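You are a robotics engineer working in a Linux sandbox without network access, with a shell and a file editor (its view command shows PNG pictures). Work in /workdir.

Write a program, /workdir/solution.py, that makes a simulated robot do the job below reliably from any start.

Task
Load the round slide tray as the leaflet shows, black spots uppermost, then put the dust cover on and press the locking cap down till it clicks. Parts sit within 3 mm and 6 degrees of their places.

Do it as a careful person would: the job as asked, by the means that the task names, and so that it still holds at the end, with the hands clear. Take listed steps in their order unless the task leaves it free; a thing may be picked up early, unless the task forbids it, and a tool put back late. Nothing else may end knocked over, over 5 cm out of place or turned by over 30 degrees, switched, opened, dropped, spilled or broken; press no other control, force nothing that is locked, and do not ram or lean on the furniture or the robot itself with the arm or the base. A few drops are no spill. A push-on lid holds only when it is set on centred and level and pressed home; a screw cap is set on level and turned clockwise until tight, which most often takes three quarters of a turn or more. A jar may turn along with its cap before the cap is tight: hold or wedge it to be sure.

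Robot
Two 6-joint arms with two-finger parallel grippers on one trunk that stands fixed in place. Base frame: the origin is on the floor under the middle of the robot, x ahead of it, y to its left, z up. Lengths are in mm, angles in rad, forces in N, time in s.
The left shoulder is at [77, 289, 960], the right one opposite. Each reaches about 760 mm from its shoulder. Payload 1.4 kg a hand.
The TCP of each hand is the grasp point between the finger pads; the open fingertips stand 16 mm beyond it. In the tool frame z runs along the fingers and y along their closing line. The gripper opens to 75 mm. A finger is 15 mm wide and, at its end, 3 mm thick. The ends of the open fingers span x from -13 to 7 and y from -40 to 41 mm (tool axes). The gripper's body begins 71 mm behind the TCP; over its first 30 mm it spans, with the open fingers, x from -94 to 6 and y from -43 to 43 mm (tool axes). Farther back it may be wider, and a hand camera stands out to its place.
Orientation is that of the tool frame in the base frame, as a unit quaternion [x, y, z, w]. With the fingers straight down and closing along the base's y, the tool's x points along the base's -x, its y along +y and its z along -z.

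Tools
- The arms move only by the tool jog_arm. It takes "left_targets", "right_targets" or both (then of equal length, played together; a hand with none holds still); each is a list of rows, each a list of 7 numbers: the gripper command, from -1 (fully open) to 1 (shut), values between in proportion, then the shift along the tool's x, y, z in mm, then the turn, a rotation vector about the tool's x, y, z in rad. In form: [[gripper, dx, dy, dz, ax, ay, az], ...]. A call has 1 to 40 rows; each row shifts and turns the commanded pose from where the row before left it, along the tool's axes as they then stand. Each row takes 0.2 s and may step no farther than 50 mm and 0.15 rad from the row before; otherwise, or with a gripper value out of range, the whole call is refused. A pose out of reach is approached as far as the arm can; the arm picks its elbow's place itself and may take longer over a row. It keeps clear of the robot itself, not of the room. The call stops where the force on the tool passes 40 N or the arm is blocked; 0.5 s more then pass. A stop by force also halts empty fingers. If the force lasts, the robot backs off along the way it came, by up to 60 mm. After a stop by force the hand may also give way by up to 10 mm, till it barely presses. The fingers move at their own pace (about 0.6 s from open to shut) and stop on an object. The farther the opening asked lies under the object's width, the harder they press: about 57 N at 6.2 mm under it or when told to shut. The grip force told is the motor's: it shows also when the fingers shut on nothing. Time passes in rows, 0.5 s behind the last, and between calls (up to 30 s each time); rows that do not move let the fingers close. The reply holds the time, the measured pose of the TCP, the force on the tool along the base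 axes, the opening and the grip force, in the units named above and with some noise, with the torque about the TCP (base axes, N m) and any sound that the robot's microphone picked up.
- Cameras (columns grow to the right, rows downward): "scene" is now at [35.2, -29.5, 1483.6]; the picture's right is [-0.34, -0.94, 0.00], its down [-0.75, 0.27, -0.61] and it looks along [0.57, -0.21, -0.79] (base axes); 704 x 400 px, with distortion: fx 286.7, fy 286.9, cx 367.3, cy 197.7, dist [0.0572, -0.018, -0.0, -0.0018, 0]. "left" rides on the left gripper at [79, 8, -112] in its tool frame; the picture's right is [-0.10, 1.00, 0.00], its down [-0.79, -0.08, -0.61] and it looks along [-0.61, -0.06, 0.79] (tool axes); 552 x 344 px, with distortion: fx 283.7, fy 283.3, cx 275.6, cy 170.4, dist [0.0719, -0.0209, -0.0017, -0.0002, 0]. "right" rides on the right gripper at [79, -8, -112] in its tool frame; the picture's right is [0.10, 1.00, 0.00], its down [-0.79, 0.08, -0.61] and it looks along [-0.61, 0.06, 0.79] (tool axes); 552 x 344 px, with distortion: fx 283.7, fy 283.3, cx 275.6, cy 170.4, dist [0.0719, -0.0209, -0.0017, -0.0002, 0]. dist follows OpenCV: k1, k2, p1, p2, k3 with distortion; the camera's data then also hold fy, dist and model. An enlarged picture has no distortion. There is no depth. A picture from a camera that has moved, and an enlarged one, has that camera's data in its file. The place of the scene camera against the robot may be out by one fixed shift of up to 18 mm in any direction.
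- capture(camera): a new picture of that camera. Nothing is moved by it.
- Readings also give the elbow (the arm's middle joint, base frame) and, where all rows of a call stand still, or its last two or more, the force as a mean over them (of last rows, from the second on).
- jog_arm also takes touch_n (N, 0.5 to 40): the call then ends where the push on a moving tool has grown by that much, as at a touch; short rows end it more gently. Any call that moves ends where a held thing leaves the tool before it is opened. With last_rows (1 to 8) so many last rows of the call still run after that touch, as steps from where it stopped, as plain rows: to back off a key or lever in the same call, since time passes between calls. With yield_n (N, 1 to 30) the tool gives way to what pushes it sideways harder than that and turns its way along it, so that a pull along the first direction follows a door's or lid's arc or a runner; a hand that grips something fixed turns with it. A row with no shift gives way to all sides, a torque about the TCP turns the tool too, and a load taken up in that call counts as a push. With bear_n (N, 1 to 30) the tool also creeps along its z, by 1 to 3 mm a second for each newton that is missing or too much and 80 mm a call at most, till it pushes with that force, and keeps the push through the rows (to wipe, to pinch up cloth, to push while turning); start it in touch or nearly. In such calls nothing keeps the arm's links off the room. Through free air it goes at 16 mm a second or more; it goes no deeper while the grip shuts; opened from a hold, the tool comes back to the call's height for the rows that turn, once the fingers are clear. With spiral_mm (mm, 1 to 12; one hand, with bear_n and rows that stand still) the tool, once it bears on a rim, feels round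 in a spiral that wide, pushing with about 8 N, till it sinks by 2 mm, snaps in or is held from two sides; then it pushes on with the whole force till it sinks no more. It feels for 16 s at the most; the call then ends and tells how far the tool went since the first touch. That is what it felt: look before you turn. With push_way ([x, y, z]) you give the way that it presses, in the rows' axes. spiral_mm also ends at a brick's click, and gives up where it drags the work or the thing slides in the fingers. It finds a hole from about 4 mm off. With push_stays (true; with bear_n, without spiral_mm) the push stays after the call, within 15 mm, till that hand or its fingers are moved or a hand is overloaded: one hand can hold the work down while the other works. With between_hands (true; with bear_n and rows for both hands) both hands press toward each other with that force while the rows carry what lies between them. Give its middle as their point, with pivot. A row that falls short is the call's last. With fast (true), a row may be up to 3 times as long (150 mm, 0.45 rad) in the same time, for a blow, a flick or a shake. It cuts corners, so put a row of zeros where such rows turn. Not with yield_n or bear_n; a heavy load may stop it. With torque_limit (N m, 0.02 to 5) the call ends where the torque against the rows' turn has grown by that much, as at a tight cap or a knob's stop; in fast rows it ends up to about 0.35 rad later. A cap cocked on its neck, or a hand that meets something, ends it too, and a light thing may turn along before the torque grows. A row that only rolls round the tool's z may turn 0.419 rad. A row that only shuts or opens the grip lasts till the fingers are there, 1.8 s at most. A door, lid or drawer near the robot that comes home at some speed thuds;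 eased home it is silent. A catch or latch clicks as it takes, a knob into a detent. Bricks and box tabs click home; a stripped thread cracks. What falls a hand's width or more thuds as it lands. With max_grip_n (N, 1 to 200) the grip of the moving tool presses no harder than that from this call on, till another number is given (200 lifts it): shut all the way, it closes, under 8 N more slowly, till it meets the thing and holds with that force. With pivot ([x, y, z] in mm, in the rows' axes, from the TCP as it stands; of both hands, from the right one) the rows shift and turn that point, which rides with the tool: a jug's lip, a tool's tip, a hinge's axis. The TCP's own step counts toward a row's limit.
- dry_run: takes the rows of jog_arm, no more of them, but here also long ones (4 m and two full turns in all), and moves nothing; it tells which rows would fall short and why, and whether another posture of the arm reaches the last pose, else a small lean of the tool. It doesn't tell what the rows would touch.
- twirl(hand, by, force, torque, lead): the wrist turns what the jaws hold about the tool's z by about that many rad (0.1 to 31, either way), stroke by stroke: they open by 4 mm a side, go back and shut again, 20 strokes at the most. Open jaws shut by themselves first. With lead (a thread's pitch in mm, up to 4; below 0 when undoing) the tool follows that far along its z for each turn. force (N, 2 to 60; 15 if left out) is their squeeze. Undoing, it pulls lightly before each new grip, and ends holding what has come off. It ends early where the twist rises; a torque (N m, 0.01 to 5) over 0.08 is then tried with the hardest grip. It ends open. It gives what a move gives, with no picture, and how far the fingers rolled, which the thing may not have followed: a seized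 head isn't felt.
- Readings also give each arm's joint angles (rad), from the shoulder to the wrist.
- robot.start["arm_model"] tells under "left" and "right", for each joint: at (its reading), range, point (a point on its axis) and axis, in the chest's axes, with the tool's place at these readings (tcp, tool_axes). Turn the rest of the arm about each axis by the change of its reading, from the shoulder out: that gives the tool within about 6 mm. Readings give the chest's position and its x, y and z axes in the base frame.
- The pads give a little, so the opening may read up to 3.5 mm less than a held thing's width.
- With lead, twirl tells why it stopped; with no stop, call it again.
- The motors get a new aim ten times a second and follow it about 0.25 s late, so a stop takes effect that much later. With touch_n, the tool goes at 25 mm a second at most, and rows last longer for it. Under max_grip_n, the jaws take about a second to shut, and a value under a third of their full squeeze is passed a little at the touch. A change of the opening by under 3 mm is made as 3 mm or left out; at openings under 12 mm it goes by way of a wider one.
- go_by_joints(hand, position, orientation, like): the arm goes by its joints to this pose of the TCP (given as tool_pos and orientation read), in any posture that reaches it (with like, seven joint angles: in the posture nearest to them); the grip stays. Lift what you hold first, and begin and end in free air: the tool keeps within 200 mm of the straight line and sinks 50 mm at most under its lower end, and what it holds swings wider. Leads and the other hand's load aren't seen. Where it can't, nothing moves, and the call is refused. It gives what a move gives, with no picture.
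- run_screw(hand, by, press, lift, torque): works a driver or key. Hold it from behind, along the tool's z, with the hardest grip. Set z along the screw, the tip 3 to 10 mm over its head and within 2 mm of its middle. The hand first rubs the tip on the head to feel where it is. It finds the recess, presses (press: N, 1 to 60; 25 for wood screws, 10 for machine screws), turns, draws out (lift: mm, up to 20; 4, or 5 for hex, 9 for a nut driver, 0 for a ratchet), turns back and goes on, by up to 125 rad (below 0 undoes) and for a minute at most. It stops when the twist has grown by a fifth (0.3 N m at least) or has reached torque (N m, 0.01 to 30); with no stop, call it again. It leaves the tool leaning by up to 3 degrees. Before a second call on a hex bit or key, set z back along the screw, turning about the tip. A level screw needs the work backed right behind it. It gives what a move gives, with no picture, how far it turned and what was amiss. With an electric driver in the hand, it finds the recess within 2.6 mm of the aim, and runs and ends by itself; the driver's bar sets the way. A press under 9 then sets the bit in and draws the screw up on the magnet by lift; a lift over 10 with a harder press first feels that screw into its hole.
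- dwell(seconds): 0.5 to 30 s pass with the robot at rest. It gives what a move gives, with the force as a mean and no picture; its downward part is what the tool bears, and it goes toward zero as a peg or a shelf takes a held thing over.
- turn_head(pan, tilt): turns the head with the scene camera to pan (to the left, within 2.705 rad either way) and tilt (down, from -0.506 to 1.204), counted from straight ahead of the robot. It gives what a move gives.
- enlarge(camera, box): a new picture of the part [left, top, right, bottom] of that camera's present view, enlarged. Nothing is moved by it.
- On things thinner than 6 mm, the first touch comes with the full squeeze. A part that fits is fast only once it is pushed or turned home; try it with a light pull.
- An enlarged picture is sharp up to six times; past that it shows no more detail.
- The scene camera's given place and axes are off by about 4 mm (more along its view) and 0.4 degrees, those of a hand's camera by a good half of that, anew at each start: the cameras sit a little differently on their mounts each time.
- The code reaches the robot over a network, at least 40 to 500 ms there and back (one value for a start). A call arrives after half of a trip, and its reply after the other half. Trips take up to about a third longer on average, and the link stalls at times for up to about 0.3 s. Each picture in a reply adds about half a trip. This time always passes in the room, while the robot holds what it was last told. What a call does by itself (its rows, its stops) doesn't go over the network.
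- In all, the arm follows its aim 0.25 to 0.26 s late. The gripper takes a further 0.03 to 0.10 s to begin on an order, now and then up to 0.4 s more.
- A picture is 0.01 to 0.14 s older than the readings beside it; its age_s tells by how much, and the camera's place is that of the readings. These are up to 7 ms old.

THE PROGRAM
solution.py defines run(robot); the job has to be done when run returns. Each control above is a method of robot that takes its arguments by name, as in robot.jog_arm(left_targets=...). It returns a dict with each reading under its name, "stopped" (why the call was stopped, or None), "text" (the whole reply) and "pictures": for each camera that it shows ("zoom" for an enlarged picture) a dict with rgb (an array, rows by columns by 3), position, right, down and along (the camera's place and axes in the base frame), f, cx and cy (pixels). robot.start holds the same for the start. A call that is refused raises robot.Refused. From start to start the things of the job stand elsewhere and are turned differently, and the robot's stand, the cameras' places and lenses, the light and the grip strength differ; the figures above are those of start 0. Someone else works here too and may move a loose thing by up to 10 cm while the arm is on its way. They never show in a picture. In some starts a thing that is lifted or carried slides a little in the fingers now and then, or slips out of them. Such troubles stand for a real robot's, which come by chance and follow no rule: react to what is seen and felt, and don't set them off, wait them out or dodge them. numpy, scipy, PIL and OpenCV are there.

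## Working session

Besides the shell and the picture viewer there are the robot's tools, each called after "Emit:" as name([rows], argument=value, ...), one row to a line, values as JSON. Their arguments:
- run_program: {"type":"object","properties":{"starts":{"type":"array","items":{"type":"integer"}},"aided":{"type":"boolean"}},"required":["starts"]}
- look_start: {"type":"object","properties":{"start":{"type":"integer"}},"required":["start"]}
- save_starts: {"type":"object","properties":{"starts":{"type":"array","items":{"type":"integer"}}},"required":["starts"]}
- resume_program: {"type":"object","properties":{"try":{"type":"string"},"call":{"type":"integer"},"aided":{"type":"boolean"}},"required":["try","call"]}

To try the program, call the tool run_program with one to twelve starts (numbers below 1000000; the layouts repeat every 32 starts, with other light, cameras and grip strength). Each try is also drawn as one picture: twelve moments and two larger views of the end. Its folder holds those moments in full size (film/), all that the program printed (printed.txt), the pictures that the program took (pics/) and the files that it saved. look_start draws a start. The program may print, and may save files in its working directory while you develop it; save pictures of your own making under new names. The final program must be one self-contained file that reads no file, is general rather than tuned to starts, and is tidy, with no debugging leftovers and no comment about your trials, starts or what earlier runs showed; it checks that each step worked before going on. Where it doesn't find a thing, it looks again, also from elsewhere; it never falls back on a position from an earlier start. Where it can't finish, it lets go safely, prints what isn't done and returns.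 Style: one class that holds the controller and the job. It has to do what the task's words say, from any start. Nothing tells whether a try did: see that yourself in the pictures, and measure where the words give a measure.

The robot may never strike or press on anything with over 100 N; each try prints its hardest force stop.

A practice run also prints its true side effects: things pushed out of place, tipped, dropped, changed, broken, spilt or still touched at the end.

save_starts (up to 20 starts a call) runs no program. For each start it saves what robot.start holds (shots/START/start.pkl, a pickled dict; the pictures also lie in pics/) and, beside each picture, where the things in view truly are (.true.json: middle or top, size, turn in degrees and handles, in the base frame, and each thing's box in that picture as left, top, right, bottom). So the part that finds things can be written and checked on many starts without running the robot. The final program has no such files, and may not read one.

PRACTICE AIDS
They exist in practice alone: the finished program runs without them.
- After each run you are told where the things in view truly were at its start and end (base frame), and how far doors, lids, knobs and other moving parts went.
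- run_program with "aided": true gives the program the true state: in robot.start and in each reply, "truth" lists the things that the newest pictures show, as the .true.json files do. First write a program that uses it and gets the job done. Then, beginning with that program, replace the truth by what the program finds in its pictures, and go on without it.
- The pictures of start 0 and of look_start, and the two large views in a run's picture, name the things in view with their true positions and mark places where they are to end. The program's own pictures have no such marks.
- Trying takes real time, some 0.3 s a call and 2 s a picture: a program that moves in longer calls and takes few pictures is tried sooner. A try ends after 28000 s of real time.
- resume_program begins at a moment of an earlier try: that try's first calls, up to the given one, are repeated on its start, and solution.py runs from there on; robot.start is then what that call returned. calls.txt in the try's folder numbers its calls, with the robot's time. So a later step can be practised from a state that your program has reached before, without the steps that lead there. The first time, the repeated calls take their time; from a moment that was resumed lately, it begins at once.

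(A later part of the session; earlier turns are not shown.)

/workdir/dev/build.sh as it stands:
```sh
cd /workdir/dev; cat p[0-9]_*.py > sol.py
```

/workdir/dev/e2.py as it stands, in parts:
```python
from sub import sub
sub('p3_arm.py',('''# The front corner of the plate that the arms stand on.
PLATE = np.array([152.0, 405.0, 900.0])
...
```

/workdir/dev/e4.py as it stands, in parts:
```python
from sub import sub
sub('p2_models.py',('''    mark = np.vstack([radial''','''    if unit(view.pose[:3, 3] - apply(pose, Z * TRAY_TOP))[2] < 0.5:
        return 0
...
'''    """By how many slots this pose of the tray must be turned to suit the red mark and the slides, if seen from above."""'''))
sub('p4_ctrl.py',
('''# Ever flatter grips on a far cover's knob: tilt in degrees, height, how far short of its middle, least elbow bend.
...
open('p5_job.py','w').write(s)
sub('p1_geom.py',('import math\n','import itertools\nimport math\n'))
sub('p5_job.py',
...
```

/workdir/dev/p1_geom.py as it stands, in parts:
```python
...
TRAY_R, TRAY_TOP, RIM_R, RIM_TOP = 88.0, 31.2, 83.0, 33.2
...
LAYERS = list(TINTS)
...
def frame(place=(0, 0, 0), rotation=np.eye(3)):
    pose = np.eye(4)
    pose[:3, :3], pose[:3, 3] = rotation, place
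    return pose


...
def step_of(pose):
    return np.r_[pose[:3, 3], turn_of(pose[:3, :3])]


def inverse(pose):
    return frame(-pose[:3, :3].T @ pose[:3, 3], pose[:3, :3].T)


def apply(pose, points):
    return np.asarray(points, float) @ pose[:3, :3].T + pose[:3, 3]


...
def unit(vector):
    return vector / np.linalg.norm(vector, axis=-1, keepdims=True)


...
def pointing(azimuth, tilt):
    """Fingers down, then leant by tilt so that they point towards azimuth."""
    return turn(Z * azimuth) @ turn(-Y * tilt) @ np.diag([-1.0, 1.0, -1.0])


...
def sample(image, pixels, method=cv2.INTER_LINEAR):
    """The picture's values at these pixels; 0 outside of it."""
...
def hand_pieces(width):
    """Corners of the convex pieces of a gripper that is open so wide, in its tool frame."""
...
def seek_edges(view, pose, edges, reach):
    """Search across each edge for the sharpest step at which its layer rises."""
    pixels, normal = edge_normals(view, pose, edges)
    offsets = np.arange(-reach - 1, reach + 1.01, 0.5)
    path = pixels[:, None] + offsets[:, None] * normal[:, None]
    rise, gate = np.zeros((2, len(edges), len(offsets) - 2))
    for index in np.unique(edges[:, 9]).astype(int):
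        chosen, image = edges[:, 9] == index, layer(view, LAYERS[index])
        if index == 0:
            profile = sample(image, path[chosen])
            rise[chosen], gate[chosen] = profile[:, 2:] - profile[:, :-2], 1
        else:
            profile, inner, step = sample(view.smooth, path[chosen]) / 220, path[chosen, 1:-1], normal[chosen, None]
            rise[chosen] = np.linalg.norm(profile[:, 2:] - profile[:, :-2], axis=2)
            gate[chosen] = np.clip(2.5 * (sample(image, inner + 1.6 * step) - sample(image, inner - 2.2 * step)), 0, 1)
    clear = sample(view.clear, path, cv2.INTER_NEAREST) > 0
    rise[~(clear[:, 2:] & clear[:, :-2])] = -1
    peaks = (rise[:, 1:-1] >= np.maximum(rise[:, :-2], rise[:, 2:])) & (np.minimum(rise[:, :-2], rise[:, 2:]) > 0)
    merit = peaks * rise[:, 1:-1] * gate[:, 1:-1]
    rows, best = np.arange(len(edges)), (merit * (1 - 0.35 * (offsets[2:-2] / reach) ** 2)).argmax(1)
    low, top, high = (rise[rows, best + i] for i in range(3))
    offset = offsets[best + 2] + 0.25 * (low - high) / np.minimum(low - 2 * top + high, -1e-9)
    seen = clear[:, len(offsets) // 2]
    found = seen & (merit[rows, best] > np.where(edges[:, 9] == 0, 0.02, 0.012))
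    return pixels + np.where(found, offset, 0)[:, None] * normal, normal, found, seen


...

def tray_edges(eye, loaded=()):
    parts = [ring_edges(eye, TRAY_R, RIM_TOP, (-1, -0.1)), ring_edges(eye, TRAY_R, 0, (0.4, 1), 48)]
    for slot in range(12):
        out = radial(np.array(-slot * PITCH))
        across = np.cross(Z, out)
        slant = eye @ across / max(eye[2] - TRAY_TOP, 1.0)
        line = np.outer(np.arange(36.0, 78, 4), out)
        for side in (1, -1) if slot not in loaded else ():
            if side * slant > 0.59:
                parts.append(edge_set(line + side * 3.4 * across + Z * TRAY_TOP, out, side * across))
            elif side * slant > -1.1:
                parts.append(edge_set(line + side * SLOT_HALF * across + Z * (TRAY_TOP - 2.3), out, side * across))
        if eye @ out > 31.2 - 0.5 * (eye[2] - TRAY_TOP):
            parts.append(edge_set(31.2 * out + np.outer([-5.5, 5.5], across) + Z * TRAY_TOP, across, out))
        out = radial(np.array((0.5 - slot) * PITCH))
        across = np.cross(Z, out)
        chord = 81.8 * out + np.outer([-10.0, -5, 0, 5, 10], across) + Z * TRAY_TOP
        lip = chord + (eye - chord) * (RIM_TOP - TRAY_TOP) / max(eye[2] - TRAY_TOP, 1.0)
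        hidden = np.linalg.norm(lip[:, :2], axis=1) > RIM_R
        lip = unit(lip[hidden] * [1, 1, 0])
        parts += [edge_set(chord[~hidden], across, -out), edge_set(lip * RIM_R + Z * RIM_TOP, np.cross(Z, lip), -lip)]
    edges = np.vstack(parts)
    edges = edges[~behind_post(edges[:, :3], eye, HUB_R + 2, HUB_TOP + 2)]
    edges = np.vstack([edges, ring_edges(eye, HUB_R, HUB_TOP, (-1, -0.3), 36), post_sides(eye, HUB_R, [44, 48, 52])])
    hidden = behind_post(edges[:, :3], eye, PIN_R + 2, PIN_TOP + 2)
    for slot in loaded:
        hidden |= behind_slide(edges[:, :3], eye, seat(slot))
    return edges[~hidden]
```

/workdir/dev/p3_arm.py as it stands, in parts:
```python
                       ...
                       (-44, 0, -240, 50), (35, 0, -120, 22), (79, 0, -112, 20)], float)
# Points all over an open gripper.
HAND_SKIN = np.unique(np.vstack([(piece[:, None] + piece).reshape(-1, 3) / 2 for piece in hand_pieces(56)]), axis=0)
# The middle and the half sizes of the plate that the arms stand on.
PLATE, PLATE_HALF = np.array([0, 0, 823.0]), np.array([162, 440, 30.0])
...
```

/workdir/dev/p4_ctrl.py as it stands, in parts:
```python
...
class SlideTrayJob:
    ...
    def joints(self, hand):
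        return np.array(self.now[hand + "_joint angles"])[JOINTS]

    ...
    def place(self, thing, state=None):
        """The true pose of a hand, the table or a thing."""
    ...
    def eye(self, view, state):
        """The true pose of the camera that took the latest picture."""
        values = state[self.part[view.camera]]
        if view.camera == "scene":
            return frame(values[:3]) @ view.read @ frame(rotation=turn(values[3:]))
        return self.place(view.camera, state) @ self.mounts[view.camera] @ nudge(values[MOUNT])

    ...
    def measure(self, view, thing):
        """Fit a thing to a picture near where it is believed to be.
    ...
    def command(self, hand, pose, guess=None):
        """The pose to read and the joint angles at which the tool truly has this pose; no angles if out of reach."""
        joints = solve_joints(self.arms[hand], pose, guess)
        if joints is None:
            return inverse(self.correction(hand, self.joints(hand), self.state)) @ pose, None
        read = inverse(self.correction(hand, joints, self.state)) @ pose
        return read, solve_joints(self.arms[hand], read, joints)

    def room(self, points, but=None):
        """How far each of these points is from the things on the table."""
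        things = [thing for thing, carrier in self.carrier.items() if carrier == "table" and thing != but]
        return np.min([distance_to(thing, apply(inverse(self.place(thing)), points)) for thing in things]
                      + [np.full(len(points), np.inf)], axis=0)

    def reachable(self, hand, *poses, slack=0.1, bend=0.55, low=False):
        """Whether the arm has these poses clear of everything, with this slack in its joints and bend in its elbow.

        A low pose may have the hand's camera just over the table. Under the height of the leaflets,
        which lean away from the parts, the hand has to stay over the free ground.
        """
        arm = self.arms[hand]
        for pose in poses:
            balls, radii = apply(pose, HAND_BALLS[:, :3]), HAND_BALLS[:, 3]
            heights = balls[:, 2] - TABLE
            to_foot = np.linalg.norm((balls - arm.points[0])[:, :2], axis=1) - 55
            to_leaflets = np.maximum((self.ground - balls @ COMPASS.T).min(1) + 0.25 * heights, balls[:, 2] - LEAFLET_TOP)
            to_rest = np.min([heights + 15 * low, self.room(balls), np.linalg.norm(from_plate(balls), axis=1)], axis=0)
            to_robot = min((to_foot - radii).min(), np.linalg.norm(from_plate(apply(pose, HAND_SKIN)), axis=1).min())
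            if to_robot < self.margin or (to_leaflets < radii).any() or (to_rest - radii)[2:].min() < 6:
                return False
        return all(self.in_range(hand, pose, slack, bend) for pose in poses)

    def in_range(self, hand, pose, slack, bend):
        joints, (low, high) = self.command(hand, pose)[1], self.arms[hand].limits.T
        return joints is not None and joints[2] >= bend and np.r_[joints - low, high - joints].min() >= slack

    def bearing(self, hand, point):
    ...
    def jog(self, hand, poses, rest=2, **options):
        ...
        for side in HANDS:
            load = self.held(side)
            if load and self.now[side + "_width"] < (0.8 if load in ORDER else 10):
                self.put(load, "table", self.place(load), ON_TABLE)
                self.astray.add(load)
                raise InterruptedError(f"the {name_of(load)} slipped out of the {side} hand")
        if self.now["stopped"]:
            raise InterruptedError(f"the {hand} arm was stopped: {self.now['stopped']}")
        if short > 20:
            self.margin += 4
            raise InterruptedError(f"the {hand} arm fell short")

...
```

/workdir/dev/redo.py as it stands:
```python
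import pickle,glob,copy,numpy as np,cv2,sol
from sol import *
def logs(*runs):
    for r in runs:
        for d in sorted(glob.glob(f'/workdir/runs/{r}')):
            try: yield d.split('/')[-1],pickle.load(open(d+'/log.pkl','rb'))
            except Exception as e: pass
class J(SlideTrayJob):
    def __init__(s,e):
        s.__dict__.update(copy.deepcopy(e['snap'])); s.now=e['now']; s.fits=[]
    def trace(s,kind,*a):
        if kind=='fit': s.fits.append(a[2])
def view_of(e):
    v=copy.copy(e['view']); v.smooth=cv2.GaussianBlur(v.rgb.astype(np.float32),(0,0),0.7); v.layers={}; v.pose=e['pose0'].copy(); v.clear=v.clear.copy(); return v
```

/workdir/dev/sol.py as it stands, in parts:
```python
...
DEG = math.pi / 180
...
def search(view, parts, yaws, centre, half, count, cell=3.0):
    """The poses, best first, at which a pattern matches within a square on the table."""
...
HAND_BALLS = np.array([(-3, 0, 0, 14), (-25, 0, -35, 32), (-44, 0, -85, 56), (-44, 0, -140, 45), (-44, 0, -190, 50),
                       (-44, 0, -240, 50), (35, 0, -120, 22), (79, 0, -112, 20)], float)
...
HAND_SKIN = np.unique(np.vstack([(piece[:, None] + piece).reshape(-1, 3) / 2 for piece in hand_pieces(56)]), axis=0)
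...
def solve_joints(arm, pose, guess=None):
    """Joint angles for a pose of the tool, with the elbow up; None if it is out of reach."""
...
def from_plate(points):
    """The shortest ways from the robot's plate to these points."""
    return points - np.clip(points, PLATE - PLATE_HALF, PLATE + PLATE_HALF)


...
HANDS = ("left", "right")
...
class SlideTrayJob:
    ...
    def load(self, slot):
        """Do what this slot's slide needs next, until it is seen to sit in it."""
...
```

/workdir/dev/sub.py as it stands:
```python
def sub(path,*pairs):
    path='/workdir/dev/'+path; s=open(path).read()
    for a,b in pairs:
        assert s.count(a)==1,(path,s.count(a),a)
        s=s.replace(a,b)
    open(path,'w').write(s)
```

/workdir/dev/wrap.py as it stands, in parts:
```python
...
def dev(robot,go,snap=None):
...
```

View /workdir/pics/a.png

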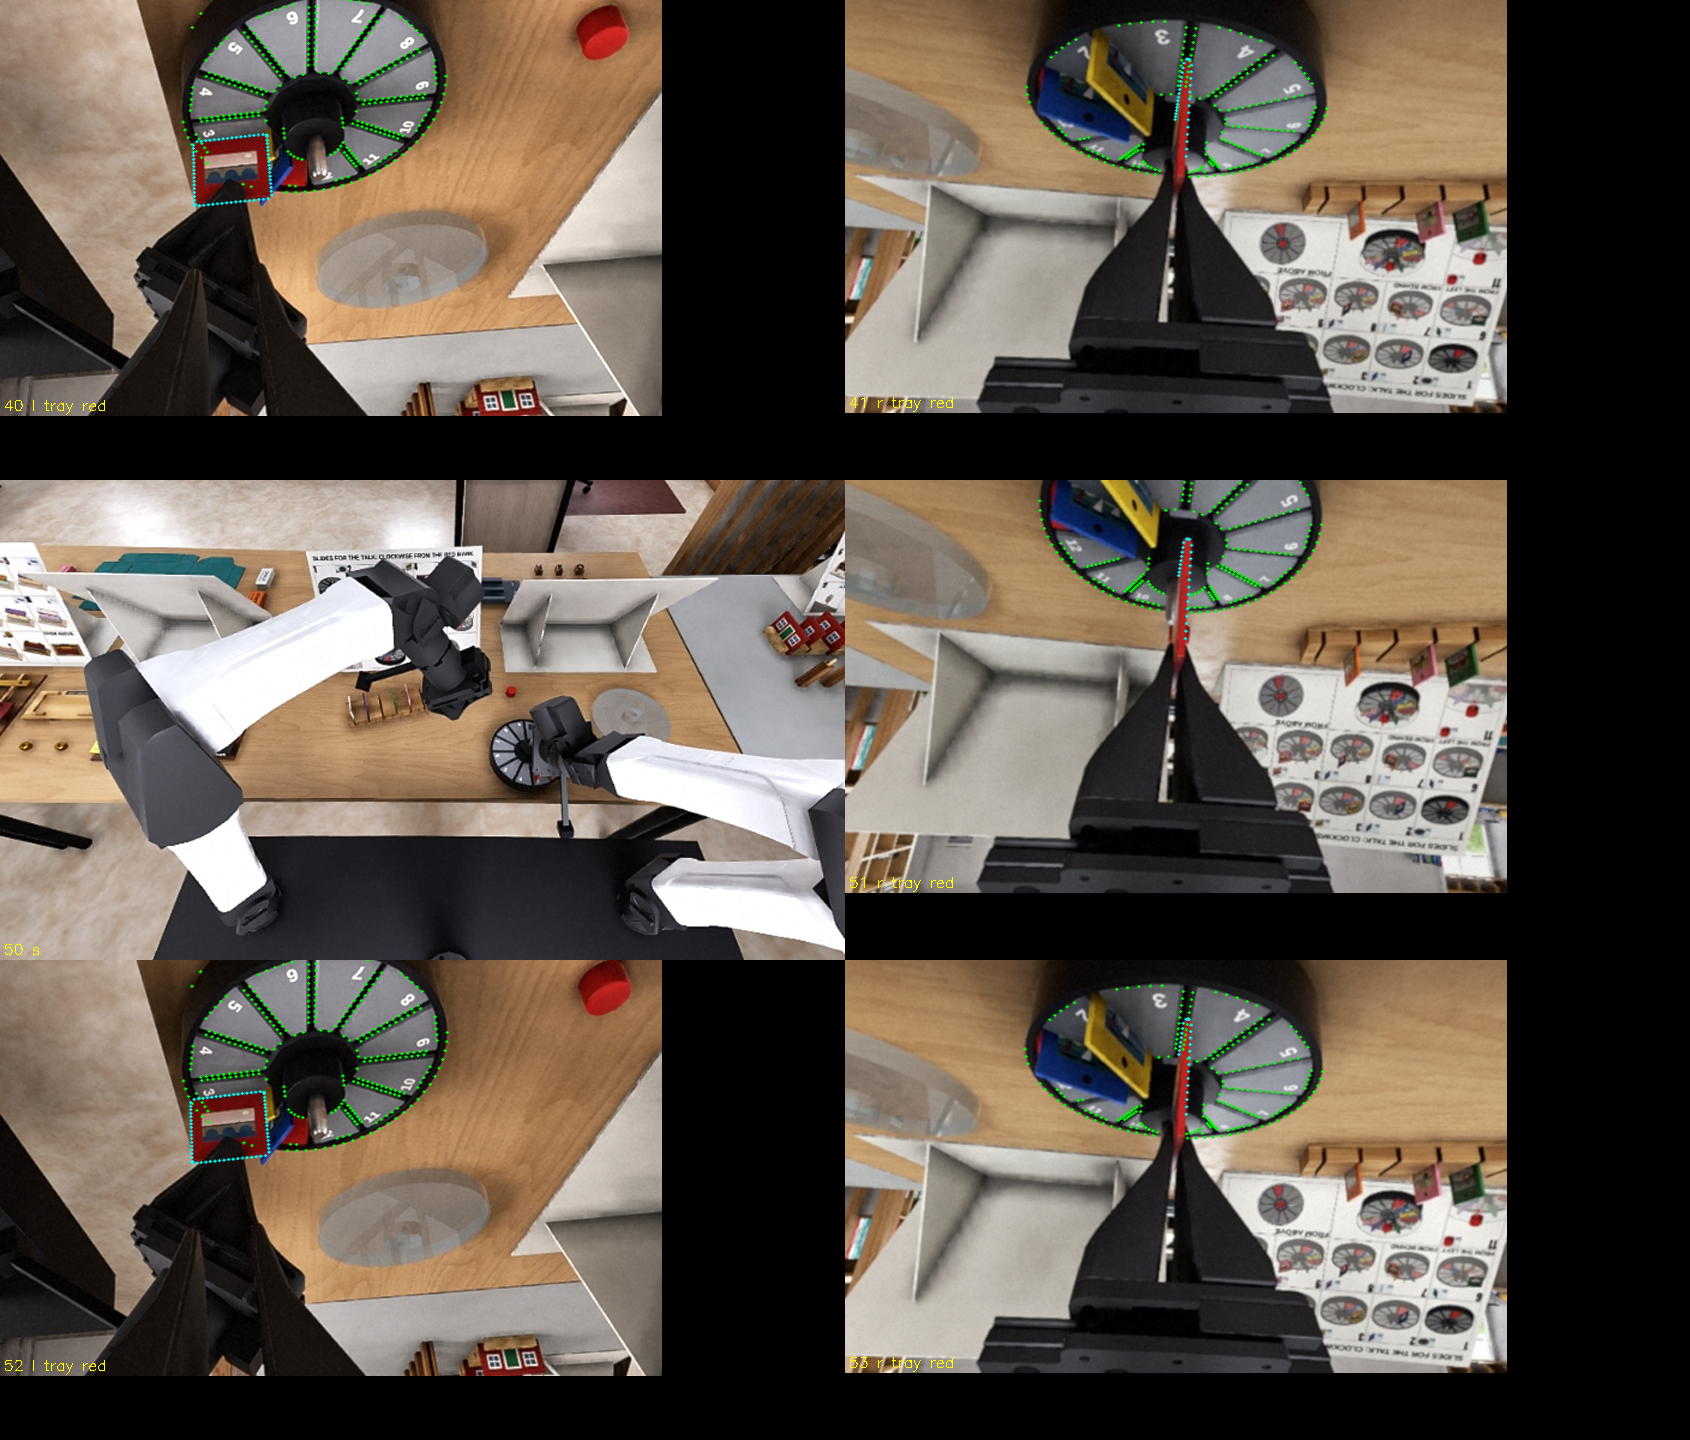

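```bash
cd /workdir; cat > solution.py <<'E'
import sys,re; sys.path.insert(0,'/workdir/dev')
from wrap import *
def go(j):
    out=[]
    rng=np.random.default_rng(0)
    for hand in HANDS:
        sg=1 if hand=='left' else -1
        for k in range(260):
            az=rng.uniform(-100,100)*DEG; tilt=rng.uniform(-40,60)*DEG; y=sg*rng.uniform(-120,520); z=rng.uniform(752,900)
            R=pointing(az,tilt)
            # walk in till the model says touching
            xs=np.arange(520,60,-3.0)
            def gap(x):
                p=frame([x,y,z],R); b=apply(p,HAND_BALLS[:,:3])
                return min(np.linalg.norm(from_plate(apply(p,HAND_SKIN)),axis=1).min(), (np.linalg.norm(from_plate(b),axis=1)-HAND_BALLS[:,3])[-4:].min())
            g=np.array([gap(x) for x in xs]); i=np.argmax(g<1)
            if g[i]>=1 or i<34: continue
            xs=xs[i-33:i+1]
            poses=[frame([xs[0],y,980],R)]+[frame([x,y,z],R) for x in xs]
            if solve_joints(j.arms[hand],poses[1]) is None: continue
            rows=[];last=j.read[hand]
            for p in poses: rows.append([-0.0,*step_of(inverse(last)@p)]); last=p
            try: r=j.robot.r.dry_run(**{hand+'_targets':np.round(rows,6).tolist()})
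            except j.robot.Refused as e: print('ref',e); continue
            out.append((hand,az,tilt,y,z,xs,r['text']))
    pickle.dump(out,open('dry.pkl','wb'))
def run(robot): dev(robot,go)
E
```

```text
(no output)
```

Emit:
run_program(starts=[13])

```text
start 13: the program ran to its end; ended at 26 s after 390 calls; force stops 0; side effects: none; picture: runs/033_start13/film.png
truly, at the start (base frame, mm): round slide tray middle [378.0, -191.0, 784.0], turned 61.0 degrees; blue slide middle [537.0, 69.0, 771.0], turned -75.0 degrees; yellow slide middle [508.0, 173.0, 771.0], turned -75.0 degrees; red slide middle [556.0, 0.0, 771.0], turned -75.0 degrees; white slide middle [489.0, 243.0, 771.0], turned -75.0 degrees; green slide middle [518.0, 139.0, 771.0], turned -75.0 degrees; orange slide middle [547.0, 34.0, 771.0], turned -75.0 degrees; purple slide middle [499.0, 208.0, 771.0], turned -75.0 degrees; pink slide middle [527.0, 104.0, 771.0], turned -75.0 degrees; dust cover middle [478.0, -460.0, 757.0], turned -100.0 degrees; locking cap middle [564.0, -172.0, 750.0], turned 158.0 degrees; black divider middle [395.0, 580.0, 756.0], turned -90.0 degrees; front cover middle [485.0, 580.0, 756.0], turned -90.0 degrees; ribbed board middle [485.0, 665.0, 747.0], turned -90.0 degrees; yellow ticket pad middle [398.0, 750.0, 758.0], turned -90.0 degrees; blue ticket pad middle [572.0, 580.0, 758.0], turned -90.0 degrees
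truly, at the end (base frame, mm): round slide tray middle [378.0, -191.0, 784.0], turned 61.0 degrees; blue slide middle [537.0, 69.0, 771.0], turned -75.0 degrees; yellow slide middle [508.0, 173.0, 771.0], turned -75.0 degrees; red slide middle [556.0, 0.0, 771.0], turned -75.0 degrees; white slide middle [489.0, 243.0, 771.0], turned -75.0 degrees; green slide middle [518.0, 139.0, 771.0], turned -75.0 degrees; orange slide middle [547.0, 34.0, 771.0], turned -75.0 degrees; purple slide middle [499.0, 208.0, 771.0], turned -75.0 degrees; pink slide middle [527.0, 104.0, 771.0], turned -75.0 degrees; dust cover middle [478.0, -460.0, 757.0], turned -100.0 degrees; locking cap middle [564.0, -172.0, 750.0], turned 158.0 degrees; black divider middle [395.0, 580.0, 756.0], turned -90.0 degrees; front cover middle [485.0, 580.0, 756.0], turned -90.0 degrees; ribbed board middle [485.0, 665.0, 747.0], turned -90.0 degrees; yellow ticket pad middle [398.0, 750.0, 758.0], turned -90.0 degrees; blue ticket pad middle [572.0, 580.0, 758.0], turned -90.0 degrees
```

```bash
cd /workdir/dev; cat > t34.py <<'E'
from redo import *
import re
np.set_printoptions(precision=1,suppress=True,linewidth=190)
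D=pickle.load(open('/workdir/runs/033_start13/dry.pkl','rb'))
print(len(D)); print(D[0][-1][:600]); print(D[5][-1][:600])
from collections import Counter
print(Counter(re.sub(r'[\d.]+','N',m) for d in D for m in re.findall(r'row \d+: [^;]*',d[-1])).most_common(8))
E
python3 t34.py
```

```text
387
left hand would fall short: row 1, 2, 3, 4, 5, 6, 7, 8, 9, 10, 11, 12, 13, 14, 15, 16, 17, 18, 19, 20, 21, 22, 23, 24, 25, 26, 27, 28, 29, 30, 31, 32, 33, 34, 35 (row 1: the arm would meet the other arm; short by 64.0 mm and 0.07 rad; no clear posture reaches the last pose from here; it does with the tool turned by [-0.122, 0.227, 0.0] rad about the base axes)
left hand would fall short: row 27, 28, 29, 30, 31, 32, 33, 34, 35 (row 27: the arm would meet the robot's body; short by 6.0 mm and 0.0 rad; no clear posture reaches the last pose from here)
[("row N: the arm would meet the robot's body", 216), ('row N: joint N at its end (N is at the shoulder)', 117), ('row N: the arm would meet the other arm', 19), ('row N: joint N, N at its end (N is at the shoulder)', 2)]
```

```bash
cd /workdir/dev; cat > t34.py <<'E'
from redo import *
import re
np.set_printoptions(precision=1,suppress=True,linewidth=190)
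D=pickle.load(open('/workdir/runs/033_start13/dry.pkl','rb'))
rows=[]
for hand,az,tilt,y,z,xs,text in D:
    m=re.search(r"\(row (\d+): the arm would meet the robot's body; short by ([\d.]+) mm",text)
    if not m:
        if 'every' in text: rows.append((hand,az,tilt,y,z,xs[-1],None))
        continue
    r=int(m.group(1))
    if r<=2: print('early',hand,round(az/DEG),round(tilt/DEG),round(y),round(z),xs[0],r); continue
    x=xs[r-2]+float(m.group(2))
    rows.append((hand,az,tilt,y,z,x,1))
T=[]
for hand,az,tilt,y,z,x,hit in rows:
    p=frame([x,y,z],pointing(az,tilt)); b=apply(p,HAND_BALLS[:,:3]); d=np.linalg.norm(from_plate(b),axis=1)
    sk=np.linalg.norm(from_plate(apply(p,HAND_SKIN)),axis=1); foot=np.array([77,289 if hand=='left' else -289])
    T.append([az/DEG,tilt/DEG,y*(1 if hand=='left' else -1),z,x,hit or 0,sk.min(),*HAND_SKIN[sk.argmin()],d[-1],d[-2],d[3],(np.linalg.norm(b[:,:2]-foot,axis=1)-55-HAND_BALLS[:,3]).min()])
T=np.array(T); print(len(T),T[:,5].sum())
H=T[T[:,5]==1]
cam=H[:,10]-20<H[:,6]
print('camera cases',cam.sum(),np.percentile(H[cam,10],[0,10,50,75,90,100]))
print('skin cases',(~cam).sum(),np.percentile(H[~cam,6],[0,10,50,75,90,100]))
print(H[cam][np.argsort(-H[cam,10])[:14]]); print(H[~cam][np.argsort(-H[~cam,6])[:30]])
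print(T[T[:,5]==0][:10])
E
python3 t34.py
```

```text
249 216.0
camera cases 62 [21.8 23.7 27.9 31.2 32.6 33.9]
skin cases 154 [ 2.4  4.3  9.6 11.3 13.4 77. ]
[[-46.1  59.5 250.2 883.1 285.    1.   69.   10.  -53.  -62.   33.9  72.2 149.4  73.4]
 [ 33.6  55.8 472.5 862.7 309.    1.   78.5  10.   53.  -95.   33.6  67.9 143.6  18.3]
 [-55.6  30.2 403.4 788.4 266.    1.   31.   10.  -53.  -95.   33.5  56.9 116.2  44.1]
 [ 52.9  36.4 232.8 777.7 274.    1.   30.9  10.   53.  -95.   33.5  52.  104.7  86. ]
 [ 43.2  50.1  98.7 787.4 295.    1.   38.9  10.   53.  -95.   33.4  49.5  95.  177.1]
 [ 47.2  39.6 256.7 771.3 285.    1.   37.8  10.   53.  -95.   33.1  52.7 101.2  69.6]
 [-35.2  22.3 225.6 762.6 289.    1.   59.4  10.  -53.  -95.   32.6  63.8 129.5  89.2]
 [-44.3  41.6  82.8 803.1 290.    1.   43.   10.  -53.  -95.   32.5  54.8 119.5 185.7]
 [-48.1  47.   86.4 823.6 285.    1.   43.   10.  -53.  -95.   32.4  55.4 123.4 182.5]
 [-41.1  19.  105.7 768.2 278.    1.   50.8  10.  -53.  -95.   32.3  64.  128.9 163. ]
 [ 55.6  48.8 284.2 804.7 271.    1.   22.2  10.   53.  -95.   32.1  45.2 101.3  58.1]
 [ 36.2  54.  282.6 785.3 304.    1.   43.9  10.   53.  -95.   31.9  47.1  87.4  34.7]
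 [-34.4  53.4 430.6 809.4 307.    1.   47.5  10.  -53.  -95.   31.9  48.3 105.6  -0.7]
 [ 36.7  39.9 290.7 803.  300.    1.   53.9  10.   53.  -95.   31.7  58.1 126.4  39.6]]
[[  15.4   13.6  310.   864.6  254.     1.    77.     6.    40.5  -20.   101.9  124.2  187.8    2.9]
 [  16.3    2.4  301.5  830.7  212.     1.    32.1    6.    40.5  -20.    86.2   96.8  147.4   -9.5]
 [  38.8   18.5  349.   829.   224.     1.    22.3    6.    46.   -40.    57.    78.9  136.5  -13.4]
 [  48.4   13.1  404.6  835.6  215.     1.    15.8    6.    40.5  -20.    73.7   92.3  142.3    5.2]
 [  96.7   56.2 -118.1  763.5  227.     1.    15.5  -43.5   53.   -62.    87.3   78.8   79.7  183.9]
 [ -97.   -26.2  397.2  801.2  232.     1.    15.3  -24.5  -49.5  -53.   110.7   98.1   98.   105. ]
 [ -92.9    6.5  295.9  802.1  227.     1.    15.2  -45.5  -49.5  -53.    86.5   93.2  112.8   42.9]
 [ -97.4   42.8  197.6  816.5  223.     1.    15.    10.   -53.   -62.    78.3   79.8  118.4   52.3]
 [ -76.2    2.7  279.1  807.9  225.     1.    14.9    6.   -49.5  -53.    76.3   90.5  120.6   53.9]
 [  34.7   -8.2  335.   820.1  202.     1.    14.4    6.    40.5  -20.    89.3   94.4  135.6   -0.4]
 [  93.8   16.2  -67.8  799.6  227.     1.    14.3   10.    53.   -62.    78.9   86.8  113.6  220.2]
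 [ -95.4   17.3  384.   762.4  231.     1.    14.   -45.5  -53.   -66.    79.2   76.7   88.9   65. ]
 [  96.3   35.7  260.3  831.8  216.     1.    13.8    6.    46.   -40.    72.3   85.6  132.1   30.3]
 [ -75.1   21.6   53.6  809.   231.     1.    13.8   10.   -53.   -62.    50.2   73.6  121.9  101.1]
 [ -60.1    1.8  358.4  825.6  214.     1.    13.6    6.   -40.5  -20.    82.7   97.   134.6   20.9]
 [  74.6  -12.1  140.   827.2  215.     1.    13.5    6.    40.5  -20.   107.5  111.1  124.9   82.3]
 [  87.4   -0.4  120.2  828.1  216.     1.    13.3    6.    40.5  -20.   101.1  108.8  127.8   87.9]
 [ -83.4   -4.7  212.7  815.2  221.     1.    13.2    6.   -46.   -40.    95.1  101.6  117.8   61.3]
 [ -68.5   -0.4  198.7  825.6  215.     1.    13.2    6.   -40.5  -20.    88.6  101.3  132.    50.8]
 [ -91.9   33.2  273.2  756.2  228.     1.    12.9  -43.5  -53.   -62.    70.2   69.1   80.7   40.4]
 [ -76.6  -15.3  396.1  818.8  217.     1.    12.8    6.   -46.   -40.   104.4  105.8  115.5   50.2]
 [  79.1    6.   363.3  823.8  217.     1.    12.7    6.    46.   -40.    83.1   98.   129.6   48.8]
 [  72.5  -12.9  311.   836.1  213.     1.    12.6    6.    40.5  -20.   115.5  118.4  132.    48.5]
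 [ -83.3   25.8  338.6  807.1  230.     1.    12.5   10.   -53.   -62.    60.4   74.8  119.    49.4]
 [ -94.3  -27.6  309.2  847.8  235.     1.    12.5  -97.   -53.   -62.   150.3  137.2  118.1   51.7]
 [  82.5   44.1  -59.4  853.3  211.     1.    12.3    6.    40.5  -20.    40.7   71.3  137.6  138.8]
 [ -72.2  -31.9  173.5  797.9  217.     1.    12.3   10.   -53.   -62.    97.2   92.3   97.8   58.2]
 [  71.1   -4.3  243.8  826.5  214.     1.    12.2    6.    40.5  -20.    95.7  105.3  130.    42.3]
 [  93.9  -13.4  302.7  864.4  208.     1.    12.1  -19.    35.     0.   147.3  144.   143.3   24.7]
 [  14.3   -7.8  260.4  802.   189.     1.    12.     6.    33.     8.    70.7   73.2  119.9   -7.6]]
[[  8.7  53.5 402.1 752.4 304.    0.   52.6  10.   53.  -95.   38.1  26.1  59.4   2.6]
 [ -2.8  48.9 477.8 805.  229.    0.    0.   10.  -53.  -78.5  44.5  43.6  87.6  91.3]
 [ 15.5  20.2 496.  762.7 187.    0.    0.   10.  -53.  -95.   25.7  37.5  80.1 101.7]
 [ 12.9   8.4 455.2 764.7 271.    0.   86.4  10.    0.  -95.   20.   63.4 144.5 102.3]
 [-59.6  53.8 -59.3 752.7 250.    0.    0.5  10.  -53.  -95.   42.2  28.5  47.5 117. ]
 [  5.7 -17.3 377.6 777.2 166.    0.    0.2   6.   40.5 -20.   54.6  49.6  98.1  21.8]
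 [ 27.5  27.6 237.3 809.3 277.    0.   54.7  10.   53.  -78.5  20.2  60.2 136.5  55.4]
 [ 41.7  -8.3 449.5 791.3 148.    0.    0.8   6.  -28.    0.   60.5  62.1  93.8  46.7]
 [-45.7  16.6 293.4 781.6 253.    0.   30.8  10.  -53.  -78.5  20.6  55.1 119.3  54.3]
 [ 53.5  -7.3 428.2 752.  205.    0.   15.9   6.   46.  -40.   20.8  38.7  93.8  50.6]]
```

```bash
cd /workdir/dev; cat sub.py; cat > reg.py <<'E'
import sys,os
os.environ['OMP_NUM_THREADS']='1'; os.environ['OPENBLAS_NUM_THREADS']='1'
from redo import *
from multiprocessing import Pool
cv2.setNumThreads(1)
class K(J):
    def trace(s,kind,*a):
        if kind=='fit': s.cur.update(n=a[2].agree,share=a[2].share,d=step_of(inverse(s.place(a[1]))@a[2].pose))
        if kind=='surprise': s.cur.setdefault('sur',a[1])
def one(arg):
    d,only=arg; out=[]
    try: L=pickle.load(open(d+'/log.pkl','rb'))
    except Exception: return out
    for i,e in enumerate(L):
        things=e['tag'].split()[1:]
        if not things or (only and not set(things)&set(only)): continue
        j=K(e); v=view_of(e)
        if any(t not in j.carrier or t in j.astray and j.carrier[t]=='table' for t in things) or len(set(things))<len(things) or v.camera=='scene': continue
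        for t in things:
            j.cur=dict(run=d.split('/')[-1],i=i,thing=t,cam=v.camera,car=j.carrier[t],own=j.carrier[t]==v.camera)
            j.cur['ok']=j.measure(v,t); out.append(j.cur)
    return out
if __name__=='__main__':
    ds=[d for r in sys.argv[2].split(',') for d in sorted(glob.glob(f'/workdir/runs/{r}'))]
    with Pool(2) as p: R=sum(p.map(one,[(d,sys.argv[3:]) for d in ds],1),[])
    pickle.dump(R,open(f'/tmp/reg_{sys.argv[1]}.pkl','wb')); print(len(R))
E
cat > regs.py <<'E'
import pickle,sys,numpy as np
from collections import defaultdict
ORDER = ("blue", "yellow", "red", "white", "green", "orange", "purple", "pink")
for name in sys.argv[1:]:
    R=pickle.load(open(f'/tmp/reg_{name}.pkl','rb')); G=defaultdict(list)
    for r in R:
        if 'share' in r: G[(r['thing'] if r['thing'] not in ORDER or r['thing']=='white' else 'slide', 'own' if r['own'] else 'watched' if r['car'] in('left','right') else r['car'])].append(r)
    print(name)
    for k in sorted(G):
        g=G[k]; s=np.array([r['share'] for r in g]); d=np.array([np.linalg.norm(r['d'][:3]) for r in g])
        print(f"  {k[0]:6}{k[1]:8} n={len(g):4} share p0/5/50 {np.percentile(s,[0,5,50]).round(2)} d p50/95/100 {np.percentile(d,[50,95,100]).round(1)} fail {sum(r['ok'] is False for r in g)} surprised {sum(r.get('sur',0)>20 for r in g)} weak+surprised {sum(r.get('sur',0)>20 and r['share']<.7 for r in g)}")
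E
time python3 reg.py a "029_*,031_*,032_*"; python3 regs.py a
```

```text
def sub(path,*pairs):
    path='/workdir/dev/'+path; s=open(path).read()
    for a,b in pairs:
        assert s.count(a)==1,(path,s.count(a),a)
        s=s.replace(a,b)
    open(path,'w').write(s)
1854
a
  cap   own      n=  19 share p0/5/50 [0.68 0.68 0.82] d p50/95/100 [2.3 3.5 4.1] fail 0 surprised 0 weak+surprised 0
  cap   table    n=  27 share p0/5/50 [0.   0.53 0.88] d p50/95/100 [1.5 3.4 3.8] fail 3 surprised 0 weak+surprised 0
  cap   tray     n=  16 share p0/5/50 [0.75 0.82 0.99] d p50/95/100 [1.5 2.8 3.1] fail 0 surprised 0 weak+surprised 0
  cap   watched  n=   5 share p0/5/50 [0.58 0.61 0.78] d p50/95/100 [1.9 2.7 2.8] fail 1 surprised 0 weak+surprised 0
  cover own      n=  18 share p0/5/50 [0.33 0.34 0.59] d p50/95/100 [0.7 2.4 3.9] fail 5 surprised 0 weak+surprised 0
  cover table    n=  27 share p0/5/50 [0.75 0.76 0.94] d p50/95/100 [2.8 6.5 9.4] fail 0 surprised 1 weak+surprised 0
  cover tray     n=  17 share p0/5/50 [0.35 0.39 0.95] d p50/95/100 [ 0.7  5.4 10.2] fail 2 surprised 0 weak+surprised 0
  cover watched  n=   9 share p0/5/50 [0.67 0.69 0.87] d p50/95/100 [1.4 2.  2. ] fail 0 surprised 0 weak+surprised 0
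  rack  table    n= 190 share p0/5/50 [0.74 0.79 0.9 ] d p50/95/100 [1.2 4.7 6. ] fail 0 surprised 7 weak+surprised 0
  slide own      n= 199 share p0/5/50 [0.72 0.81 1.  ] d p50/95/100 [0.4 1.1 1.7] fail 0 surprised 0 weak+surprised 0
  slide rack     n=  79 share p0/5/50 [0.91 0.91 1.  ] d p50/95/100 [0.4 0.9 3.2] fail 0 surprised 0 weak+surprised 0
  slide tray     n= 156 share p0/5/50 [0.6  0.75 0.94] d p50/95/100 [0.7 1.3 2.3] fail 0 surprised 0 weak+surprised 0
  slide watched  n= 111 share p0/5/50 [0.53 0.87 0.95] d p50/95/100 [0.8 1.7 2.4] fail 0 surprised 0 weak+surprised 0
  tray  table    n= 877 share p0/5/50 [0.24 0.75 0.87] d p50/95/100 [ 1.1  3.9 43.3] fail 9 surprised 5 weak+surprised 1
  white own      n=  47 share p0/5/50 [0.4  0.54 0.97] d p50/95/100 [0.5 5.7 9.9] fail 2 surprised 4 weak+surprised 2
  white rack     n=  12 share p0/5/50 [0.7  0.75 0.95] d p50/95/100 [0.3 1.4 2.2] fail 0 surprised 0 weak+surprised 0
  white tray     n=  20 share p0/5/50 [0.77 0.84 1.  ] d p50/95/100 [0.6 1.  1.1] fail 0 surprised 0 weak+surprised 0
  white watched  n=  25 share p0/5/50 [0.22 0.36 0.56] d p50/95/100 [ 7.3 12.7 13.6] fail 9 surprised 5 weak+surprised 5
real	1m34.332s
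user	2m58.486s
sys	0m2.310s
```

```bash
cd /workdir/dev; python3 - <<'E'
from sub import sub
sub('p1_geom.py',
('''            gate[chosen] = np.clip(2.5 * (sample(image, inner + 1.6 * step) - sample(image, inner - 2.2 * step)), 0, 1)
''','''            gain = sample(image, inner + 1.6 * step) - sample(image, inner - 2.2 * step)
            gate[chosen] = np.clip(2.5 * gain, 0.35 * (LAYERS[index] == "white"), 1)
'''),
('''    """Search across each edge for the sharpest step at which its layer rises."""''',
'''    """Search across each edge for the sharpest step at which its layer rises; white in shade may also fall."""'''))
sub('p2_models.py',
('''def tray_edges(eye, loaded=()):
''','''def tray_edges(eye, loaded=()):
    """The edges of the tray's rim, slots and hub; none if it is seen almost level."""
    if eye[2] < RIM_TOP + 18:
        return np.zeros((0, 10))
'''))
sub('p3_arm.py',
('''# Points all over an open gripper.
HAND_SKIN = np.unique(np.vstack([(piece[:, None] + piece).reshape(-1, 3) / 2 for piece in hand_pieces(56)]), axis=0)
''','''# Points all over an open gripper and its camera.
HAND_SKIN = np.unique(np.vstack(
    [(piece[:, None] + piece).reshape(-1, 3) / 2 for piece in hand_pieces(56)]
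    + [HAND_BALLS[-1, :3] + 20 * unit(np.array(way)) for way in itertools.product((-1, 0, 1), repeat=3) if any(way)]), axis=0)
'''))
sub('p4_ctrl.py',
('''            to_foot = np.linalg.norm((balls - arm.points[0])[:, :2], axis=1) - 55
''',''),
('''        arm = self.arms[hand]
        for pose in poses:
            balls''','''        for pose in poses:
            balls'''),
('''            to_rest = np.min([heights + 15 * low, self.room(balls), np.linalg.norm(from_plate(balls), axis=1)], axis=0)
            to_robot = min((to_foot - radii).min(), np.linalg.norm(from_plate(apply(pose, HAND_SKIN)), axis=1).min())
            if to_robot < self.margin or (to_leaflets < radii).any() or (to_rest - radii)[2:].min() < 6:
''','''            to_rest = np.min([heights + 15 * low, self.room(balls), np.linalg.norm(from_plate(balls), axis=1)], axis=0)
            if (to_leaflets < radii).any() or (to_rest - radii)[2:].min() < 6:
'''),
('''        joints, (low, high) = self.command(hand, pose)[1], self.arms[hand].limits.T
        return joints is not None and joints[2] >= bend and np.r_[joints - low, high - joints].min() >= slack
''','''        """Whether the joints allow a pose, and the robot's own guard against touching itself does."""
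        arm, (read, joints) = self.arms[hand], self.command(hand, pose)
        if joints is None or joints[2] < bend or np.minimum(joints - arm.limits[:, 0], arm.limits[:, 1] - joints).min() < slack:
            return False
        to_foot = np.linalg.norm((apply(read, HAND_BALLS[:, :3]) - arm.points[0])[:, :2], axis=1) - 50 - HAND_BALLS[:, 3]
        to_plate = np.linalg.norm(from_plate(apply(read, HAND_SKIN)), axis=1)
        return min(to_foot.min(), to_plate.min()) >= self.margin + 50 * slack
'''),
('''        if short > 20:
            self.margin += 4
''','''        if short > 20 or "robot's body" in self.now["text"]:
            self.margin += 4
'''),
)
E
sh build.sh; python3 reg.py b "029_*,031_*,032_*" white; python3 regs.py b | grep "white\|tray  "
```

```text
194
  tray  table    n=  76 share p0/5/50 [0.73 0.78 0.88] d p50/95/100 [1.1 2.8 5. ] fail 0 surprised 3 weak+surprised 0
  white own      n=  47 share p0/5/50 [0.66 0.68 1.  ] d p50/95/100 [0.4 6.1 9.9] fail 0 surprised 8 weak+surprised 3
  white rack     n=  12 share p0/5/50 [0.85 0.87 0.99] d p50/95/100 [0.5 2.1 2.2] fail 0 surprised 0 weak+surprised 0
  white tray     n=  20 share p0/5/50 [0.94 0.94 1.  ] d p50/95/100 [0.6 1.  1.1] fail 0 surprised 0 weak+surprised 0
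  white watched  n=  25 share p0/5/50 [0.61 0.67 0.89] d p50/95/100 [ 3.   6.7 13.8] fail 0 surprised 1 weak+surprised 1Traceback (most recent call last):
  File "<stdin>", line 9, in <module>
  File "/workdir/dev/sub.py", line 4, in sub
    assert s.count(a)==1,(path,s.count(a),a)
           ^^^^^^^^^^^^^
AssertionError: ('/workdir/dev/p2_models.py', 0, 'def tray_edges(eye, loaded=()):\n')
```

```bash
cd /workdir/dev; grep -n "^def \|^# ---" p2_models.py | head -5; python3 - <<'E'
from sub import sub
sub('p1_geom.py',
('''def tray_edges(eye, loaded=()):
''','''def tray_edges(eye, loaded=()):
    """The edges of the tray's rim, slots and hub; none if it is seen almost level."""
    if eye[2] < RIM_TOP + 18:
        return np.zeros((0, 10))
'''))
sub('p3_arm.py',
('''# Points all over an open gripper.
HAND_SKIN = np.unique(np.vstack([(piece[:, None] + piece).reshape(-1, 3) / 2 for piece in hand_pieces(56)]), axis=0)
''','''# Points all over an open gripper and its camera.
HAND_SKIN = np.unique(np.vstack(
    [(piece[:, None] + piece).reshape(-1, 3) / 2 for piece in hand_pieces(56)]
    + [HAND_BALLS[-1, :3] + 20 * unit(np.array(way)) for way in itertools.product((-1, 0, 1), repeat=3) if any(way)]), axis=0)
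'''))
sub('p4_ctrl.py',
('''            to_foot = np.linalg.norm((balls - arm.points[0])[:, :2], axis=1) - 55
''',''),
('''        arm = self.arms[hand]
        for pose in poses:
            balls''','''        for pose in poses:
            balls'''),
('''            to_rest = np.min([heights + 15 * low, self.room(balls), np.linalg.norm(from_plate(balls), axis=1)], axis=0)
            to_robot = min((to_foot - radii).min(), np.linalg.norm(from_plate(apply(pose, HAND_SKIN)), axis=1).min())
            if to_robot < self.margin or (to_leaflets < radii).any() or (to_rest - radii)[2:].min() < 6:
''','''            to_rest = np.min([heights + 15 * low, self.room(balls), np.linalg.norm(from_plate(balls), axis=1)], axis=0)
            if (to_leaflets < radii).any() or (to_rest - radii)[2:].min() < 6:
'''),
('''        joints, (low, high) = self.command(hand, pose)[1], self.arms[hand].limits.T
        return joints is not None and joints[2] >= bend and np.r_[joints - low, high - joints].min() >= slack
''','''        """Whether the joints allow a pose, and the robot's own guard against touching itself does."""
        arm, (read, joints) = self.arms[hand], self.command(hand, pose)
        if joints is None or joints[2] < bend or np.minimum(joints - arm.limits[:, 0], arm.limits[:, 1] - joints).min() < slack:
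            return False
        to_foot = np.linalg.norm((apply(read, HAND_BALLS[:, :3]) - arm.points[0])[:, :2], axis=1) - 50 - HAND_BALLS[:, 3]
        to_plate = np.linalg.norm(from_plate(apply(read, HAND_SKIN)), axis=1)
        return min(to_foot.min(), to_plate.min()) >= self.margin + 50 * slack
'''),
('''        if short > 20:
            self.margin += 4
''','''        if short > 20 or "robot's body" in self.now["text"]:
            self.margin += 4
'''),
)
E
sh build.sh; cat t22.py; python3 show.py 32_6 "[95,97,99,102,108,103]" 3 1.0
```

```text
3:# ---------------------------------------------------------------- slides, rack, cover and cap
5:def slide_edges(eye, colour):
21:def moved(pose, edges):
25:def berth(index):
30:def rack_edges(eye, racked):
import pickle,numpy as np,time,sys
from sol import *
class R: pass
def job(n):
    d=f'/workdir/runs/{12 if n<8 else 13:03d}_start{n}'
    tr,start=pickle.load(open(d+'/truth.pkl','rb')); r=R(); r.start=start; j=SlideTrayJob(r)
    for k,name in (('tray','round slide tray'),('cover','dust cover'),('cap','locking cap')):
        j.put(k,'table',upright(tr[name]['centre'],(tr[name]['yaw']-90)*DEG),ON_TABLE)
    a,b=np.array(tr['red slide']['centre']),np.array(tr['white slide']['centre'])
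    j.put('rack','table',upright((a+b)/2,heading(a-b)+np.pi/2),ON_TABLE)
    for i,c in enumerate('red orange blue pink green yellow purple white'.split()):
        j.racked[i]=c; j.put(c,'rack',j.place('rack')@berth(i),IN_SLOT)
    for k in ('tray','cover','cap','rack'): j.note_ground(k)
    return j
if __name__=='__main__':
  for n in range(16):
    j=job(n); t=time.time(); out=[]
    for th in ('cover','cap'):
        p=j.plan_round(th); out.append(p and (p[0][0],round(p[1]/DEG)))
    for a in (3,-3):
        p=j.plan_turn(a); out.append((p[0][0],round(p[1]/DEG),round(p[2]/DEG)))
    sl=[]
    for s in range(8):
        try: p=j.plan_slide(s); sl.append(p[0][0]+str(round(p[1]/DEG)))
        except RuntimeError: sl.append('--')
    print(n,out,*sl,round(time.time()-t,1))
```

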